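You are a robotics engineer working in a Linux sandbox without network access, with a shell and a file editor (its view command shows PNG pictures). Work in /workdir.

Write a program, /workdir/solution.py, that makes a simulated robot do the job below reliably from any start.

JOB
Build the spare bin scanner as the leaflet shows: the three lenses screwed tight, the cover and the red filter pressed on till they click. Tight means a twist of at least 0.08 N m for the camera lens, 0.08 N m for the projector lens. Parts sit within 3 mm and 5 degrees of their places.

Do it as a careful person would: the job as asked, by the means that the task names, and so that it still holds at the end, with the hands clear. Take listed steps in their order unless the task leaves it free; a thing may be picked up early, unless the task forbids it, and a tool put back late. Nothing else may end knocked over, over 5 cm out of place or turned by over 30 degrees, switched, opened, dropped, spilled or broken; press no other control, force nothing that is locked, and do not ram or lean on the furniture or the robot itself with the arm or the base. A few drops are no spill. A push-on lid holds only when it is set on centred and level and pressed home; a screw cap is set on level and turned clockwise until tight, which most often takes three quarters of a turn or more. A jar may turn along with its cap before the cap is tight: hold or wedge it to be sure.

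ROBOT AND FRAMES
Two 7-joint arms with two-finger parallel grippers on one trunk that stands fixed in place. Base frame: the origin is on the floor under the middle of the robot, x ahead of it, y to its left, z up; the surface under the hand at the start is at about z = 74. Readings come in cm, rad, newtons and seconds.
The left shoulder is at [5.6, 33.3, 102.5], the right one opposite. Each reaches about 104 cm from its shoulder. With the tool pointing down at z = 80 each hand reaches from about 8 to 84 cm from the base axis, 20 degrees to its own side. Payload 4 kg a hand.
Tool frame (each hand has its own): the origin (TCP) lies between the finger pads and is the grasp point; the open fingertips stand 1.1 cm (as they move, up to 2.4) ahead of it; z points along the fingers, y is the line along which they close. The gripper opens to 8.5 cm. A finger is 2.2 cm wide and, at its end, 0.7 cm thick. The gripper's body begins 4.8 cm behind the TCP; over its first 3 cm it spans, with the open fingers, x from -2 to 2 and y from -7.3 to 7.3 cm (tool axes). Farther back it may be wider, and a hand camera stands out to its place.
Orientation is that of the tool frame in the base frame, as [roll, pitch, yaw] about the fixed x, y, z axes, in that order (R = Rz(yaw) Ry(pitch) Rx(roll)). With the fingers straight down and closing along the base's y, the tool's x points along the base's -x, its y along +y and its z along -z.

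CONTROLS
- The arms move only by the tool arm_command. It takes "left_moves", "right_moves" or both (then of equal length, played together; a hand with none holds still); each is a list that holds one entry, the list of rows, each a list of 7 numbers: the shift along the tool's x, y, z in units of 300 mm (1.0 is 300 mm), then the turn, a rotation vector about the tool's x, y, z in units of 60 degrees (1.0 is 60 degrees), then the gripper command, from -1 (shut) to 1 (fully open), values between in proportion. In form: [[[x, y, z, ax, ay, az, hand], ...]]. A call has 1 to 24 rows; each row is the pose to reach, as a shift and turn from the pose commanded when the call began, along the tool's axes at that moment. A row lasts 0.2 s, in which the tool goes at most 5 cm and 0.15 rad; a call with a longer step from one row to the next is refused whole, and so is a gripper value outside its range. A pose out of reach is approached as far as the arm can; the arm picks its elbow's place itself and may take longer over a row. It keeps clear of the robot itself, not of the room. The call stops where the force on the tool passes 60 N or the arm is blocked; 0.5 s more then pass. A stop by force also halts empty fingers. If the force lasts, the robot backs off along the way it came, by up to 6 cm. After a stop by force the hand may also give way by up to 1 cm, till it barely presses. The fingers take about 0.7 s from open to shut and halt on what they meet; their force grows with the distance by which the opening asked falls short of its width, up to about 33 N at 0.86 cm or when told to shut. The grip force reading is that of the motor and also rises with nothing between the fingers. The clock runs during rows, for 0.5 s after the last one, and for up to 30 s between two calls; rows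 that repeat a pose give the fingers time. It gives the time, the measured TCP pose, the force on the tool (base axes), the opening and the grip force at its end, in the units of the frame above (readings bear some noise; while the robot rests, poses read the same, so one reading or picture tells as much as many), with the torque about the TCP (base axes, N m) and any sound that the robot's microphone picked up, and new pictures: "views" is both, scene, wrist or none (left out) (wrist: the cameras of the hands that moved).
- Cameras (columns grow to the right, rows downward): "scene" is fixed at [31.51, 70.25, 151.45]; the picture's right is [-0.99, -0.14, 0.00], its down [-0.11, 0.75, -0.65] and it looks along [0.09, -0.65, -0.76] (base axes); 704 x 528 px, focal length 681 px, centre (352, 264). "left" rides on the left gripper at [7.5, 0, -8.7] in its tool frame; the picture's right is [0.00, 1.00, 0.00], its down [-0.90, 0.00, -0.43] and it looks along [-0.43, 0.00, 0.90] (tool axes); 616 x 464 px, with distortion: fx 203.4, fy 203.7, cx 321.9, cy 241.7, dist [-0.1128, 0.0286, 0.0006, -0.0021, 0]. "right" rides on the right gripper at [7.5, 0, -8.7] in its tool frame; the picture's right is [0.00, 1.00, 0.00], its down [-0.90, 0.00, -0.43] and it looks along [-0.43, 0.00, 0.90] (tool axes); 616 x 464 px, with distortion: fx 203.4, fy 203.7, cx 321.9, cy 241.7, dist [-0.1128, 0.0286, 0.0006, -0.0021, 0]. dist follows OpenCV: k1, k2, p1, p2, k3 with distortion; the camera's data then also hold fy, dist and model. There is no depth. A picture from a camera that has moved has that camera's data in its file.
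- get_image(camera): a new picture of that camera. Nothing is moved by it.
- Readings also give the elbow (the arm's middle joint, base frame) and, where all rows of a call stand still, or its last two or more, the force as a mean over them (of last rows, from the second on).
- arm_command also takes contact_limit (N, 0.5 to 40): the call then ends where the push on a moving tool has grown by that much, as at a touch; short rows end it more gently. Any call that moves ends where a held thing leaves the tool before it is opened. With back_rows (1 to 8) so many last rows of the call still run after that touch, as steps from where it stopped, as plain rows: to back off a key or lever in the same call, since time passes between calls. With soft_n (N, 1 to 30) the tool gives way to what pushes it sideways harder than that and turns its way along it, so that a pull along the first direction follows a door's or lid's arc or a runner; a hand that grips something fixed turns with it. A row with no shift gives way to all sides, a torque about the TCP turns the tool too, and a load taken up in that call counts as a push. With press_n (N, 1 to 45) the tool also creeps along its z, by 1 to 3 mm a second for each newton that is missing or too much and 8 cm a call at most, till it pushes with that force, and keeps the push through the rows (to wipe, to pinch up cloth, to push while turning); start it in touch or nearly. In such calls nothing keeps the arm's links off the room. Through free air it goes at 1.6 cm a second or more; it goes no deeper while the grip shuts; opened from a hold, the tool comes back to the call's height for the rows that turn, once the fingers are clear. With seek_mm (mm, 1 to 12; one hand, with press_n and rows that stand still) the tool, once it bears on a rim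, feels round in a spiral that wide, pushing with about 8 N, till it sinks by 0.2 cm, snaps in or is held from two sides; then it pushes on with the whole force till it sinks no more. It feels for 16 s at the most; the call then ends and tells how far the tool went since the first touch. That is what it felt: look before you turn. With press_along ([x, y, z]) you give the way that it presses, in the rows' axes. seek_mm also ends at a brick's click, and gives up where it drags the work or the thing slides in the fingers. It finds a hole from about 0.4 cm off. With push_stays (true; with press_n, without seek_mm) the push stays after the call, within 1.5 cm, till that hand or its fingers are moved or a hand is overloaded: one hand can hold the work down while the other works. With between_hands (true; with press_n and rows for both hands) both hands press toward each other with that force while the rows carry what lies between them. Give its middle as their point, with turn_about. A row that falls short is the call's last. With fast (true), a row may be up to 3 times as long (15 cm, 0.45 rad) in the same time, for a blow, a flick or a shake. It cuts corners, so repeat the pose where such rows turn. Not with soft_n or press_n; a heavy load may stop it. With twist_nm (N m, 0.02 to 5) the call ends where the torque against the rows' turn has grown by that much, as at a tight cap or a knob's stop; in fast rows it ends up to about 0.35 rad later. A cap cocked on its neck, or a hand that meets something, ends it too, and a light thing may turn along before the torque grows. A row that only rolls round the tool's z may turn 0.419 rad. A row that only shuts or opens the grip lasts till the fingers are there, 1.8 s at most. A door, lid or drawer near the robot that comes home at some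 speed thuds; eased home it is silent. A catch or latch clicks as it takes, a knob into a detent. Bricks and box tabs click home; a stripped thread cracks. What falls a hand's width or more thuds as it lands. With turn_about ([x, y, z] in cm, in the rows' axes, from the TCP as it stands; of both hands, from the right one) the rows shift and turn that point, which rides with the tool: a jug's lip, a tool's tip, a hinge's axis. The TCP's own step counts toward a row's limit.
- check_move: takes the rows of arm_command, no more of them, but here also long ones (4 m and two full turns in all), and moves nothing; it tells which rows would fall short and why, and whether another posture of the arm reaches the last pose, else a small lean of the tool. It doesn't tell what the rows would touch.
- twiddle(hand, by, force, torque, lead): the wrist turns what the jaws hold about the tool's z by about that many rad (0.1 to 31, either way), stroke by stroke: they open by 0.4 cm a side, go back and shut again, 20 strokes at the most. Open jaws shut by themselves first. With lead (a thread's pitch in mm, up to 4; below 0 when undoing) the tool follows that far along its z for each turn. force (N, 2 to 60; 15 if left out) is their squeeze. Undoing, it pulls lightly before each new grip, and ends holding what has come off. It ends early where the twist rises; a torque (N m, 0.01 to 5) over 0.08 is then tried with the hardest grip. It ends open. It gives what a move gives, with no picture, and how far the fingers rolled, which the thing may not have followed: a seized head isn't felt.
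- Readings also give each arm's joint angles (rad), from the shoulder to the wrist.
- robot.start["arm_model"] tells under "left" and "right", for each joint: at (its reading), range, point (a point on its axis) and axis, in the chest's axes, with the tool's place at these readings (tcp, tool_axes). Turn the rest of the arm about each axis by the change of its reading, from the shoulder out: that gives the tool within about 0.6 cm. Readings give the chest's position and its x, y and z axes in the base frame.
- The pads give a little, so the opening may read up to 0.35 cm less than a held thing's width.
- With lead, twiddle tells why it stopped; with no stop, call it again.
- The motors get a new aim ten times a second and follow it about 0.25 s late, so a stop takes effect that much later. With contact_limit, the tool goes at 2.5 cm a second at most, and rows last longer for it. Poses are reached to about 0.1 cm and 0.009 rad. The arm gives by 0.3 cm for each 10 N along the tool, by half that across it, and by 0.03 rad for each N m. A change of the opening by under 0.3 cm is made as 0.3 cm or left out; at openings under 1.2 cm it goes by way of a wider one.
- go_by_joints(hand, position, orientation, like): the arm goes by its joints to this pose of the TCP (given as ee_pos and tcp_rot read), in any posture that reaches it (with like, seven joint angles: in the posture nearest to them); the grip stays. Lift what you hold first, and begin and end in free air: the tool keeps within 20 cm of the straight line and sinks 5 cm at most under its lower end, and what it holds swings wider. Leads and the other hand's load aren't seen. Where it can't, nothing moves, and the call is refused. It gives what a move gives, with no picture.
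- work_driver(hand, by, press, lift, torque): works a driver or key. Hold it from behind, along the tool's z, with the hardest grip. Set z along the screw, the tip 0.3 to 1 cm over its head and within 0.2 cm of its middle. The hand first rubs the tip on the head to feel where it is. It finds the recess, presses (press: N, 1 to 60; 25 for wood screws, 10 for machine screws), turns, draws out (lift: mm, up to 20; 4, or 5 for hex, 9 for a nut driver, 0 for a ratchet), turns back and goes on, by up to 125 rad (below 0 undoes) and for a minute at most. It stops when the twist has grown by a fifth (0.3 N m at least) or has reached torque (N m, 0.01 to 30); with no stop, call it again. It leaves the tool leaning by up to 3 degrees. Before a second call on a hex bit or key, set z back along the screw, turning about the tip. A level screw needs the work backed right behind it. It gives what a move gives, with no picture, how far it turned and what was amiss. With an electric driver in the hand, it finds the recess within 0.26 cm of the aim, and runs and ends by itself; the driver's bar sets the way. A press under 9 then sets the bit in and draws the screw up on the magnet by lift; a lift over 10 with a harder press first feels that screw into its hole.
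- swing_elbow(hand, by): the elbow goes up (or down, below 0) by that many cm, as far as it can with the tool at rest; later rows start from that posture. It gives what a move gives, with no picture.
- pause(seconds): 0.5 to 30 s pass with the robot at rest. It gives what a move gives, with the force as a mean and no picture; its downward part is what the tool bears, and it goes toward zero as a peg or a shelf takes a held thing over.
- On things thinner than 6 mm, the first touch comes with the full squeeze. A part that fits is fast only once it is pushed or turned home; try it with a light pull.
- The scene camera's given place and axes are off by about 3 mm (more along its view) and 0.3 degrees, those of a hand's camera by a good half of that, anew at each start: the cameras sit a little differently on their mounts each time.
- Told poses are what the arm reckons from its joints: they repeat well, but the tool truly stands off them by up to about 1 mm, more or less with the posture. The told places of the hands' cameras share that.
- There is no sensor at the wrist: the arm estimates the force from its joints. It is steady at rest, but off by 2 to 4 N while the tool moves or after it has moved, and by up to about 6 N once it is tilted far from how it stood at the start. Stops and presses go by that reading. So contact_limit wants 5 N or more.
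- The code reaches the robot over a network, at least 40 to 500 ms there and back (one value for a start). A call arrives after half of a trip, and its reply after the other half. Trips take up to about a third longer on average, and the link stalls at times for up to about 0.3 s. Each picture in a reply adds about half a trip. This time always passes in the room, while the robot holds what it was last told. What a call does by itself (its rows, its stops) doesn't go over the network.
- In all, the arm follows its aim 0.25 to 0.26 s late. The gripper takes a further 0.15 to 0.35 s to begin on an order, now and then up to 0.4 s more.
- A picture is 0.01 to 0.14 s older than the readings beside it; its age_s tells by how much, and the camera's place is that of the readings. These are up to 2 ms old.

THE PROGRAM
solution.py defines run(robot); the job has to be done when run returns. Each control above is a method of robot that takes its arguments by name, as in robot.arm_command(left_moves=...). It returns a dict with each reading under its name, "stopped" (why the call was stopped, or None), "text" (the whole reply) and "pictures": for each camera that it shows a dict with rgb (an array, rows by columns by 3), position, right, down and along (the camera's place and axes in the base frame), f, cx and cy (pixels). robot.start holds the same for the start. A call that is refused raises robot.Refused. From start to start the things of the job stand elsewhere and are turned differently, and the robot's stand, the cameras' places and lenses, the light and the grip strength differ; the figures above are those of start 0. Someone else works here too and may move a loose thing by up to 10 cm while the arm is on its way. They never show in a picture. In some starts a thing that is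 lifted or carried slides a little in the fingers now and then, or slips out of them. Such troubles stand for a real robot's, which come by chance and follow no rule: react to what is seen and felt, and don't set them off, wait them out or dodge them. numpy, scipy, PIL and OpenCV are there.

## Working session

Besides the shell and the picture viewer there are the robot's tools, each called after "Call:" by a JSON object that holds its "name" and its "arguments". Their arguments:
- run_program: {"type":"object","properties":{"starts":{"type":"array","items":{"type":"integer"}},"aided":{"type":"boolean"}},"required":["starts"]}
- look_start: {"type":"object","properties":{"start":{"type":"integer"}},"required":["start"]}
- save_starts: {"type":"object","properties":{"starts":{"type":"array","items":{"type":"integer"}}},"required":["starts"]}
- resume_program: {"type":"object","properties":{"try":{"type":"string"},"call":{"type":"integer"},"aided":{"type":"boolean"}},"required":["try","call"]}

Start 0 reads:
time: 0.0
left_ee_pos: [42.67, 33.72, 109.46]
left_tcp_rot: [-3.142, 0.001, -3.14]
left_contact_force: [0.0, 0.0, 0.0]
left_ft_torque: [0.0, 0.0, 0.0]
left_finger_gap: 8.53
left_grasp_force: 0.1
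left_joint angles: [-0.976, 0.613, -1.674, 1.536, 0.613, 1.658, 2.482]
left_elbow: [18.2, 53.31, 137.32]
right_ee_pos: [45.55, -6.29, 99.91]
right_tcp_rot: [3.142, 0.0, -3.141]
right_contact_force: [0.0, 0.0, 0.0]
right_ft_torque: [0.0, 0.0, 0.0]
right_finger_gap: 8.53
right_grasp_force: 0.2
right_joint angles: [0.346, 0.469, -0.386, 1.438, 0.18, 1.269, 2.395]
right_elbow: [23.89, -27.19, 140.08]
chest position: [0.01, -0.0, 102.47]
chest axes: [[1.0, 0.0, 0.0], [0.0, 1.0, 0.0], [0.0, 0.0, 1.0]]
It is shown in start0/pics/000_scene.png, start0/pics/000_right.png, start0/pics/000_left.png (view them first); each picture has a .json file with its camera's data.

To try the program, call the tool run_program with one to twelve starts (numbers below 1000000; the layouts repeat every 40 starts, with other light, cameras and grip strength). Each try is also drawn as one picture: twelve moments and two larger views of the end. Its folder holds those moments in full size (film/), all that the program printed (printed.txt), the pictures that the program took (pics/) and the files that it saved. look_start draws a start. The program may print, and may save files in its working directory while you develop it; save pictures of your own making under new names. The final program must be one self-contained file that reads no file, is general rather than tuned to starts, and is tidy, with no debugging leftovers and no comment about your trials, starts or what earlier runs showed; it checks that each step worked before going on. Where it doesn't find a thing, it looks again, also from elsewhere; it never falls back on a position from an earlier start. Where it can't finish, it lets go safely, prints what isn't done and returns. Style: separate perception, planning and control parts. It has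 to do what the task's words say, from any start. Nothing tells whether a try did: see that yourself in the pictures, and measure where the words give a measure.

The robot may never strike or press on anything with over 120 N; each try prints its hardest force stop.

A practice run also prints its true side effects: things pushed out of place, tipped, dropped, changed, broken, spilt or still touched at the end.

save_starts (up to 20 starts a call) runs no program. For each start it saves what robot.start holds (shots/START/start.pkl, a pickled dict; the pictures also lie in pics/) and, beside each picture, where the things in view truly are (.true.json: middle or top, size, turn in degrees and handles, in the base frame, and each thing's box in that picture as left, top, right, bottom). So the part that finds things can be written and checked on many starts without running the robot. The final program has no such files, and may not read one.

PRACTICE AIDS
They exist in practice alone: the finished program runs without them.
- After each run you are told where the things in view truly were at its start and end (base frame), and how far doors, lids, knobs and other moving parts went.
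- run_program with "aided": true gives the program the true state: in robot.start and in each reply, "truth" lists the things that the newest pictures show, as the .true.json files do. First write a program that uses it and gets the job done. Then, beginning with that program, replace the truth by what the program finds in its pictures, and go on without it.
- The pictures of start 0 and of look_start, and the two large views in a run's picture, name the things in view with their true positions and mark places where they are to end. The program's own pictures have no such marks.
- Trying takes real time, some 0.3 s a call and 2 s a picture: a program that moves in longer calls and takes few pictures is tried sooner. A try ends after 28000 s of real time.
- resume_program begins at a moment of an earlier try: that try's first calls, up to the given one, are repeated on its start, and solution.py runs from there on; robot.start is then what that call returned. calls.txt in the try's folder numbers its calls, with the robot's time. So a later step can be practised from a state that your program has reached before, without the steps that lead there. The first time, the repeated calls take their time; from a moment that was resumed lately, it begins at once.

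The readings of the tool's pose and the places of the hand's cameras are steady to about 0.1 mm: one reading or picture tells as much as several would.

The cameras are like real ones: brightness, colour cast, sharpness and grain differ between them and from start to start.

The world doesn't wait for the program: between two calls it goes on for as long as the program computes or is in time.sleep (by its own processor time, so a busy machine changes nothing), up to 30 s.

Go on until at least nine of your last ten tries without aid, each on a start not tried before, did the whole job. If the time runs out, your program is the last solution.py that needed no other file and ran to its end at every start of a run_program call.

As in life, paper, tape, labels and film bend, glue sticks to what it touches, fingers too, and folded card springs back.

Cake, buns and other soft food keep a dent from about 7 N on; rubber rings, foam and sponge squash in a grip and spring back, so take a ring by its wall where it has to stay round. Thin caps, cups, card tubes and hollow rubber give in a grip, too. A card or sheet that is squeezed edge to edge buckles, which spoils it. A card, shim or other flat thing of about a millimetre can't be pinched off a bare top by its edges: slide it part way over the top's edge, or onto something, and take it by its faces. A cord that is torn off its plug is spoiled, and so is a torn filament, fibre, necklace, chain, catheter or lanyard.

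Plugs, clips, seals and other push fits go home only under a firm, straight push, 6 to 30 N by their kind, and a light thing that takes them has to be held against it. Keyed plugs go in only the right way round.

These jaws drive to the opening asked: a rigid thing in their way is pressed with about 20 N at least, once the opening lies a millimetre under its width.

```bash
cd /workdir; ls -laR . | head -50; cat start0/pics/*.json; nproc; free -g; python3 -V; pip list 2>/dev/null
```

```text
.:
total 16
drwxr-xr-x  4 agent agent 4096 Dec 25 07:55 .
drwxr-xr-x 22 root  root  4096 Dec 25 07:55 ..
drwxr-xr-x  2 agent agent 4096 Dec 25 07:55 pics
drwxr-xr-x  3 agent agent 4096 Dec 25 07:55 start0

./pics:
total 8
drwxr-xr-x 2 agent agent 4096 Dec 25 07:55 .
drwxr-xr-x 4 agent agent 4096 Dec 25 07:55 ..

./start0:
total 12
drwxr-xr-x 3 agent agent 4096 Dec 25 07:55 .
drwxr-xr-x 4 agent agent 4096 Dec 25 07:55 ..
drwxr-xr-x 2 agent agent 4096 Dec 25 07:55 pics

./start0/pics:
total 1356
drwxr-xr-x 2 agent agent   4096 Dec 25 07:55 .
drwxr-xr-x 3 agent agent   4096 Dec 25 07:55 ..
-rw-r--r-- 1 agent agent    272 Jan  1  1970 000_left.json
-rw-r--r-- 1 agent agent 414581 Jan  1  1970 000_left.png
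-rw-r--r-- 1 agent agent    272 Jan  1  1970 000_right.json
-rw-r--r-- 1 agent agent 372331 Jan  1  1970 000_right.png
-rw-r--r-- 1 agent agent    197 Jan  1  1970 000_scene.json
-rw-r--r-- 1 agent agent 576401 Jan  1  1970 000_scene.png
{"position": [35.24, 33.63, 118.12], "right": [-0.0019, 1.0, 0.0021], "down": [0.9013, 0.0008, 0.4333], "along": [0.4333, 0.0027, -0.9013], "f": 203.4, "cx": 321.9, "cy": 241.7, "fy": 203.7, "dist": [-0.1128, 0.0286, 0.0006, -0.0021, 0], "model": "radial", "age_s": 0.049}{"position": [38.0, -6.23, 108.53], "right": [-0.0003, 1.0, 0.0024], "down": [0.9018, -0.0008, 0.4321], "along": [0.4321, 0.0024, -0.9018], "f": 203.4, "cx": 321.9, "cy": 241.7, "fy": 203.7, "dist": [-0.1128, 0.0286, 0.0006, -0.0021, 0], "model": "radial", "age_s": 0.027}{"position": [31.51, 70.25, 151.45], "right": [-0.9903, -0.1391, 0.0], "down": [-0.1054, 0.7504, -0.6525], "along": [0.0907, -0.6461, -0.7578], "f": 681.4, "cx": 352.0, "cy": 264.0, "age_s": 0.091}2
               total        used        free      shared  buff/cache   available
Mem:               3           0           3           0           0           3
Swap:              0           0           0
Python 3.13.15
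```

View /workdir/start0/pics/000_scene.png

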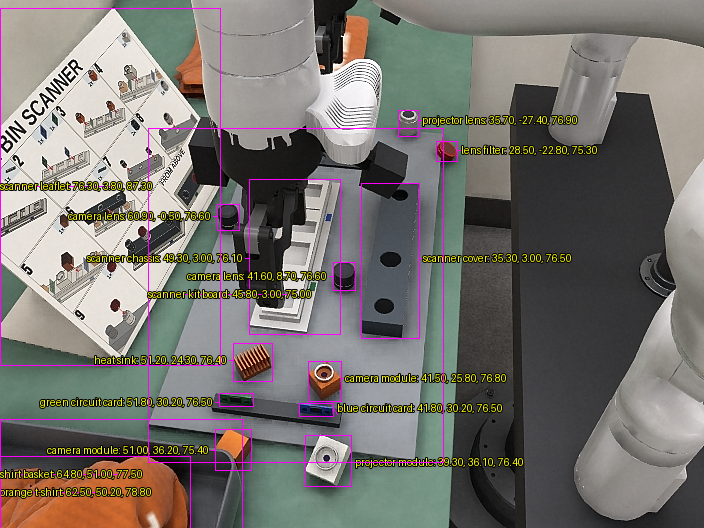

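View /workdir/start0/pics/000_right.png

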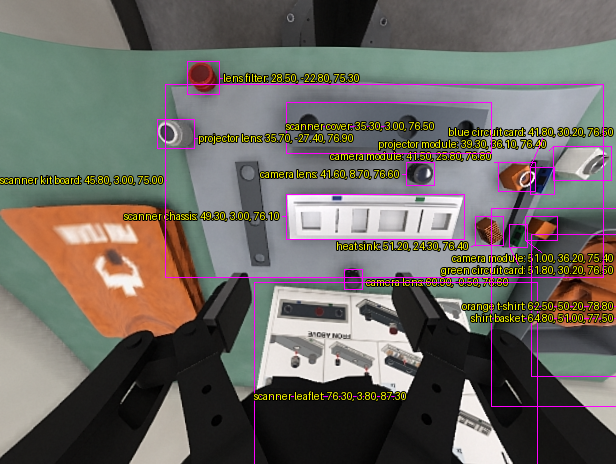

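View /workdir/start0/pics/000_left.png

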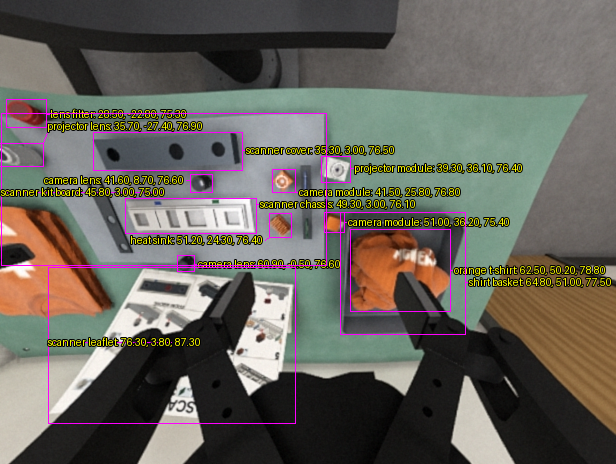

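Call:
{"name": "save_starts", "arguments": {"starts": [0,1,2,3,4,5,6,7,8,9,10,11,12,13,14,15,16,17,18,19]}}

```text
shots/0: start.pkl, pics/000_scene.true.json, pics/000_right.true.json, pics/000_left.true.json
shots/1: start.pkl, pics/000_scene.true.json, pics/000_right.true.json, pics/000_left.true.json
shots/2: start.pkl, pics/000_scene.true.json, pics/000_right.true.json, pics/000_left.true.json
shots/3: start.pkl, pics/000_scene.true.json, pics/000_right.true.json, pics/000_left.true.json
shots/4: start.pkl, pics/000_scene.true.json, pics/000_right.true.json, pics/000_left.true.json
shots/5: start.pkl, pics/000_scene.true.json, pics/000_right.true.json, pics/000_left.true.json
shots/6: start.pkl, pics/000_scene.true.json, pics/000_right.true.json, pics/000_left.true.json
shots/7: start.pkl, pics/000_scene.true.json, pics/000_right.true.json, pics/000_left.true.json
shots/8: start.pkl, pics/000_scene.true.json, pics/000_right.true.json, pics/000_left.true.json
shots/9: start.pkl, pics/000_scene.true.json, pics/000_right.true.json, pics/000_left.true.json
shots/10: start.pkl, pics/000_scene.true.json, pics/000_right.true.json, pics/000_left.true.json
shots/11: start.pkl, pics/000_scene.true.json, pics/000_right.true.json, pics/000_left.true.json
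shots/12: start.pkl, pics/000_scene.true.json, pics/000_right.true.json, pics/000_left.true.json
shots/13: start.pkl, pics/000_scene.true.json, pics/000_right.true.json, pics/000_left.true.json
shots/14: start.pkl, pics/000_scene.true.json, pics/000_right.true.json, pics/000_left.true.json
shots/15: start.pkl, pics/000_scene.true.json, pics/000_right.true.json, pics/000_left.true.json
shots/16: start.pkl, pics/000_scene.true.json, pics/000_right.true.json, pics/000_left.true.json
shots/17: start.pkl, pics/000_scene.true.json, pics/000_right.true.json, pics/000_left.true.json
shots/18: start.pkl, pics/000_scene.true.json, pics/000_right.true.json, pics/000_left.true.json
shots/19: start.pkl, pics/000_scene.true.json, pics/000_right.true.json, pics/000_left.true.json
```

Call:
{"name": "look_start", "arguments": {"start": 1}}

```text
time: 0.0
left_ee_pos: [50.08, 21.0, 104.05]
left_tcp_rot: [-3.141, -0.002, 3.142]
left_contact_force: [0.0, 0.0, 0.0]
left_ft_torque: [0.0, 0.0, 0.0]
left_finger_gap: 8.51
left_grasp_force: 0.0
left_joint angles: [-0.162, 0.443, -0.661, 1.407, 0.271, 1.384, 2.639]
left_elbow: [23.29, 36.51, 140.71]
right_ee_pos: [51.32, -17.8, 101.1]
right_tcp_rot: [-3.141, 0.0, -3.141]
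right_contact_force: [0.0, 0.0, 0.0]
right_ft_torque: [0.0, 0.0, 0.0]
right_finger_gap: 8.51
right_grasp_force: 0.1
right_joint angles: [-0.169, 0.562, -0.834, 1.398, 0.415, 1.361, 2.47]
right_elbow: [27.6, -37.48, 138.31]
chest position: [-0.0, 0.01, 102.48]
chest axes: [[1.0, 0.0, 0.0], [0.0, 1.0, 0.0], [0.0, 0.0, 1.0]]
pictures: runs/002_start1/pics/000_scene.png, runs/002_start1/pics/000_right.png, runs/002_start1/pics/000_left.png
```

```bash
cd /workdir; ls -R shots/0 runs; cat shots/0/pics/000_scene.true.json; echo; python3 -c "
import pickle
s=pickle.load(open('shots/0/start.pkl','rb'))
for k,v in s.items():
    if k=='pictures':
        for c,p in v.items():
            print(c,{a:(b if a!='rgb' else b.shape) for a,b in p.items()})
    else: print(k,repr(v))
"; python3 -c "
import numpy,scipy,cv2,PIL;print(numpy.__version__,scipy.__version__,cv2.__version__,PIL.__version__)
try:
  import matplotlib;print(matplotlib.__version__)
except Exception as e: print(e)"; which gcc g++ cc
```

```text
runs:
002_start1

runs/002_start1:
pics

runs/002_start1/pics:
000_left.json
000_left.png
000_right.json
000_right.png
000_scene.json
000_scene.png

shots/0:
pics
start.pkl

shots/0/pics:
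000_left.json
000_left.png
000_left.true.json
000_right.json
000_right.png
000_right.true.json
000_scene.json
000_scene.png
000_scene.true.json
{"time_s": 0.0, "things": [{"name": "scanner chassis", "centre": [49.3, 3.0, 76.1], "size": [30.0, 8.0, 2.2], "yaw": -90.0, "tilt": 0, "foot_top_z": [75.0, 77.2], "box": [249, 179, 340, 334]}, {"name": "camera module", "centre": [51.0, 36.2, 75.4], "size": [2.9, 2.9, 3.7], "yaw": 76.0, "tilt": 90, "foot_top_z": [74.0, 76.9], "box": [215, 429, 251, 470]}, {"name": "camera module", "centre": [41.5, 25.8, 76.8], "size": [2.9, 2.9, 3.7], "yaw": -46.0, "tilt": 0, "foot_top_z": [75.0, 78.7], "box": [308, 361, 341, 401]}, {"name": "projector module", "centre": [39.3, 36.1, 76.4], "size": [4.4, 3.6, 3.7], "yaw": -106.0, "tilt": 18, "foot_top_z": [74.0, 78.8], "box": [305, 435, 351, 486]}, {"name": "heat sink", "centre": [51.2, 24.3, 76.4], "size": [2.4, 4.0, 2.8], "yaw": -50.0, "tilt": 0, "foot_top_z": [75.0, 77.8], "box": [233, 343, 272, 381]}, {"name": "green circuit card", "centre": [51.8, 30.2, 76.5], "size": [0.4, 4.0, 3.0], "yaw": -90.0, "tilt": 0, "foot_top_z": [75.0, 78.0], "box": [219, 393, 253, 406]}, {"name": "blue circuit card", "centre": [41.8, 30.2, 76.5], "size": [0.4, 4.0, 3.0], "yaw": -90.0, "tilt": 0, "foot_top_z": [75.0, 78.0], "box": [299, 403, 333, 416]}, {"name": "scanner cover", "centre": [35.3, 3.0, 76.5], "size": [27.6, 5.6, 3.0], "yaw": -90.0, "tilt": 0, "foot_top_z": [75.0, 78.0], "box": [361, 183, 419, 338]}, {"name": "camera lens", "centre": [41.6, 8.7, 76.6], "size": [3.0, 3.0, 3.3], "yaw": -105.0, "tilt": 0, "foot_top_z": [75.0, 78.3], "box": [333, 262, 355, 290]}, {"name": "camera lens", "centre": [60.9, -0.5, 76.6], "size": [3.0, 3.0, 3.3], "yaw": -112.0, "tilt": 0, "foot_top_z": [75.0, 78.3], "box": [217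, 204, 239, 230]}, {"name": "projector lens", "centre": [35.7, -27.4, 76.9], "size": [3.4, 3.4, 3.9], "yaw": 94.0, "tilt": 0, "foot_top_z": [75.0, 78.9], "box": [398, 110, 418, 136]}, {"name": "lens filter", "centre": [28.5, -22.8, 75.3], "size": [3.5, 3.5, 1.3], "yaw": -34.0, "tilt": 27, "foot_top_z": [73.7, 77.0], "box": [436, 141, 457, 161]}, {"name": "scanner kit board", "centre": [45.8, 3.0, 75.0], "size": [62.0, 33.0, 2.1], "yaw": -90.0, "tilt": 0, "foot_top_z": [74.0, 76.1], "box": [148, 128, 443, 462]}, {"name": "scanner leaflet", "centre": [76.3, 3.8, 87.3], "size": [42.0, 19.3, 26.5], "yaw": -96.0, "tilt": 0, "foot_top_z": [74.0, 100.5], "box": [0, 8, 220, 365]}, {"name": "orange t-shirt", "centre": [62.5, 50.2, 78.8], "corners": [[55.0, 56.6, 80.5], [55.4, 41.2, 74.7], [77.3, 43.8, 75.1], [72.7, 58.7, 74.6]], "top_z": 88.8, "own_corners": [[63.3, 40.8, 74.8], [60.6, 51.3, 74.6], [75.5, 42.2, 75.6], [56.6, 43.3, 74.5]], "lies_open": 0.12, "neck": [65.8, 61.3, 74.8], "box": [0, 456, 190, 528]}, {"name": "shirt basket", "centre": [64.8, 51.0, 77.5], "size": [25.0, 32.0, 7.0], "yaw": -90.0, "tilt": 0, "foot_top_z": [74.0, 81.0], "box": [0, 419, 242, 528]}]}
stopped None
text 'time: 0.0\nleft_ee_pos: [42.67, 33.72, 109.46]\nleft_tcp_rot: [-3.142, 0.001, -3.14]\nleft_contact_force: [0.0, 0.0, 0.0]\nleft_ft_torque: [0.0, 0.0, 0.0]\nleft_finger_gap: 8.53\nleft_grasp_force: 0.1\nleft_joint angles: [-0.976, 0.613, -1.674, 1.536, 0.613, 1.658, 2.482]\nleft_elbow: [18.2, 53.31, 137.32]\nright_ee_pos: [45.55, -6.29, 99.91]\nright_tcp_rot: [3.142, 0.0, -3.141]\nright_contact_force: [0.0, 0.0, 0.0]\nright_ft_torque: [0.0, 0.0, 0.0]\nright_finger_gap: 8.53\nright_grasp_force: 0.2\nright_joint angles: [0.346, 0.469, -0.386, 1.438, 0.18, 1.269, 2.395]\nright_elbow: [23.89, -27.19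, 140.08]\nchest position: [0.01, -0.0, 102.47]\nchest axes: [[1.0, 0.0, 0.0], [0.0, 1.0, 0.0], [0.0, 0.0, 1.0]]'
time 0.0
left_ee_pos [42.67, 33.72, 109.46]
left_tcp_rot [-3.142, 0.001, -3.14]
left_contact_force [0.0, 0.0, 0.0]
left_ft_torque [0.0, 0.0, 0.0]
left_finger_gap 8.53
left_grasp_force 0.1
left_joint angles [-0.976, 0.613, -1.674, 1.536, 0.613, 1.658, 2.482]
left_elbow [18.2, 53.31, 137.32]
right_ee_pos [45.55, -6.29, 99.91]
right_tcp_rot [3.142, 0.0, -3.141]
right_contact_force [0.0, 0.0, 0.0]
right_ft_torque [0.0, 0.0, 0.0]
right_finger_gap 8.53
right_grasp_force 0.2
right_joint angles [0.346, 0.469, -0.386, 1.438, 0.18, 1.269, 2.395]
right_elbow [23.89, -27.19, 140.08]
chest position [0.01, -0.0, 102.47]
chest axes [[1.0, 0.0, 0.0], [0.0, 1.0, 0.0], [0.0, 0.0, 1.0]]
scene {'position': array([ 31.51,  70.25, 151.45]), 'right': array([-0.9903, -0.1391,  0.    ]), 'down': array([-0.1054,  0.7504, -0.6525]), 'along': array([ 0.0907, -0.6461, -0.7578]), 'f': 681.4, 'cx': 352.0, 'cy': 264.0, 'age_s': 0.091, 'rgb': (528, 704, 3)}
right {'position': array([ 38.  ,  -6.23, 108.53]), 'right': array([-3.0e-04,  1.0e+00,  2.4e-03]), 'down': array([ 9.018e-01, -8.000e-04,  4.321e-01]), 'along': array([ 0.4321,  0.0024, -0.9018]), 'f': 203.4, 'cx': 321.9, 'cy': 241.7, 'fy': 203.7, 'dist': array([-0.1128,  0.0286,  0.0006, -0.0021,  0.    ]), 'model': 'radial', 'age_s': 0.027, 'rgb': (464, 616, 3)}
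left {'position': array([ 35.24,  33.63, 118.12]), 'right': array([-0.0019,  1.    ,  0.0021]), 'down': array([9.013e-01, 8.000e-04, 4.333e-01]), 'along': array([ 0.4333,  0.0027, -0.9013]), 'f': 203.4, 'cx': 321.9, 'cy': 241.7, 'fy': 203.7, 'dist': array([-0.1128,  0.0286,  0.0006, -0.0021,  0.    ]), 'model': 'radial', 'age_s': 0.049, 'rgb': (464, 616, 3)}
arm_model {'left': {'at': [-0.97599, 0.61226, -1.67342, 1.53554, 0.61209, 1.65754, 2.48168], 'range': [[-3.05433, 3.05433], [-2.19911, 2.19911], [-3.05433, 3.05433], [0.03491, 2.53073], [-3.05433, 3.05433], [-2.04204, 2.04204], [-3.05433, 3.05433]], 'point': [[6.0, 33.0, -12.84], [5.55, 33.3, 0.0], [11.8, 43.67, 17.22], [18.23, 53.3, 34.8], [34.31, 40.2, 36.99], [42.64, 33.72, 37.92], [42.65, 33.71, 21.17]], 'axis': [[0.0, 0.0, -1.0], [-0.8283, 0.5603, 0.0], [0.3221, 0.4761, 0.8183], [0.541, 0.6168, -0.5718], [0.7878, -0.6097, 0.0877], [0.612, 0.7909, 0.0008], [0.0014, -0.0001, -1.0]], 'slides': [False, False, False, False, False, False, False], 'tcp': [42.67, 33.71, 6.97], 'tool_axes': [[-1.0, -0.0014, -0.0014], [-0.0014, 1.0, -0.0001], [0.0014, -0.0001, -1.0]]}, 'right': {'at': [0.34488, 0.47019, -0.38607, 1.43745, 0.17959, 1.26833, 2.39477], 'range': [[-3.05433, 3.05433], [-2.19911, 2.19911], [-3.05433, 3.05433], [0.03491, 2.53073], [-3.05433, 3.05433], [-2.04204, 2.04204], [-3.05433, 3.05433]], 'point': [[6.0, -33.0, -12.84], [6.18, -33.51, 0.0], [15.37, -30.88, 18.75], [23.94, -27.18, 37.62], [38.14, -13.18, 31.52], [45.56, -6.3, 28.37], [45.55, -6.28, 11.63]], 'axis': [[0.0, 0.0, 1.0], [-0.3381, 0.9411, 0.0], [-0.4264, -0.1532, -0.8915], [-0.6291, 0.7584, 0.1706], [-0.7008, -0.6483, 0.2976], [-0.6791, 0.7341, 0.0], [-0.0002, -0.0002, 1.0]], 'slides': [False, False, False, False, False, False, False], 'tcp': [45.55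, -6.28, -2.58], 'tool_axes': [[-1.0, 0.0003, -0.0002], [0.0003, 1.0, 0.0002], [0.0002, 0.0002, -1.0]]}}
2.3.5 1.16.1 4.12.0 12.3.0
No module named 'matplotlib'which: no gcc in (/usr/local/sbin:/usr/local/bin:/usr/sbin:/usr/bin:/sbin:/bin)
which: no g++ in (/usr/local/sbin:/usr/local/bin:/usr/sbin:/usr/bin:/sbin:/bin)
which: no cc in (/usr/local/sbin:/usr/local/bin:/usr/sbin:/usr/bin:/sbin:/bin)
```

View /workdir/runs/002_start1/pics/000_scene.png

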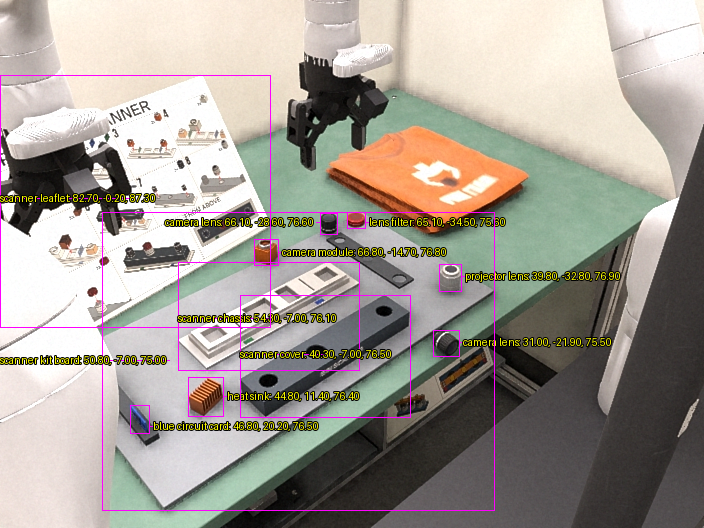

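Call:
{"name": "save_starts", "arguments": {"starts": [20,21,22,23,24,25,26,27,28,29,30,31,32,33,34,35,36,37,38,39]}}

```text
shots/20: start.pkl, pics/000_scene.true.json, pics/000_right.true.json, pics/000_left.true.json
shots/21: start.pkl, pics/000_scene.true.json, pics/000_right.true.json, pics/000_left.true.json
shots/22: start.pkl, pics/000_scene.true.json, pics/000_right.true.json, pics/000_left.true.json
shots/23: start.pkl, pics/000_scene.true.json, pics/000_right.true.json, pics/000_left.true.json
shots/24: start.pkl, pics/000_scene.true.json, pics/000_right.true.json, pics/000_left.true.json
shots/25: start.pkl, pics/000_scene.true.json, pics/000_right.true.json, pics/000_left.true.json
shots/26: start.pkl, pics/000_scene.true.json, pics/000_right.true.json, pics/000_left.true.json
shots/27: start.pkl, pics/000_scene.true.json, pics/000_right.true.json, pics/000_left.true.json
shots/28: start.pkl, pics/000_scene.true.json, pics/000_right.true.json, pics/000_left.true.json
shots/29: start.pkl, pics/000_scene.true.json, pics/000_right.true.json, pics/000_left.true.json
shots/30: start.pkl, pics/000_scene.true.json, pics/000_right.true.json, pics/000_left.true.json
shots/31: start.pkl, pics/000_scene.true.json, pics/000_right.true.json, pics/000_left.true.json
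shots/32: start.pkl, pics/000_scene.true.json, pics/000_right.true.json, pics/000_left.true.json
shots/33: start.pkl, pics/000_scene.true.json, pics/000_right.true.json, pics/000_left.true.json
shots/34: start.pkl, pics/000_scene.true.json, pics/000_right.true.json, pics/000_left.true.json
shots/35: start.pkl, pics/000_scene.true.json, pics/000_right.true.json, pics/000_left.true.json
shots/36: start.pkl, pics/000_scene.true.json, pics/000_right.true.json, pics/000_left.true.json
shots/37: start.pkl, pics/000_scene.true.json, pics/000_right.true.json, pics/000_left.true.json
shots/38: start.pkl, pics/000_scene.true.json, pics/000_right.true.json, pics/000_left.true.json
shots/39: start.pkl, pics/000_scene.true.json, pics/000_right.true.json, pics/000_left.true.json
```

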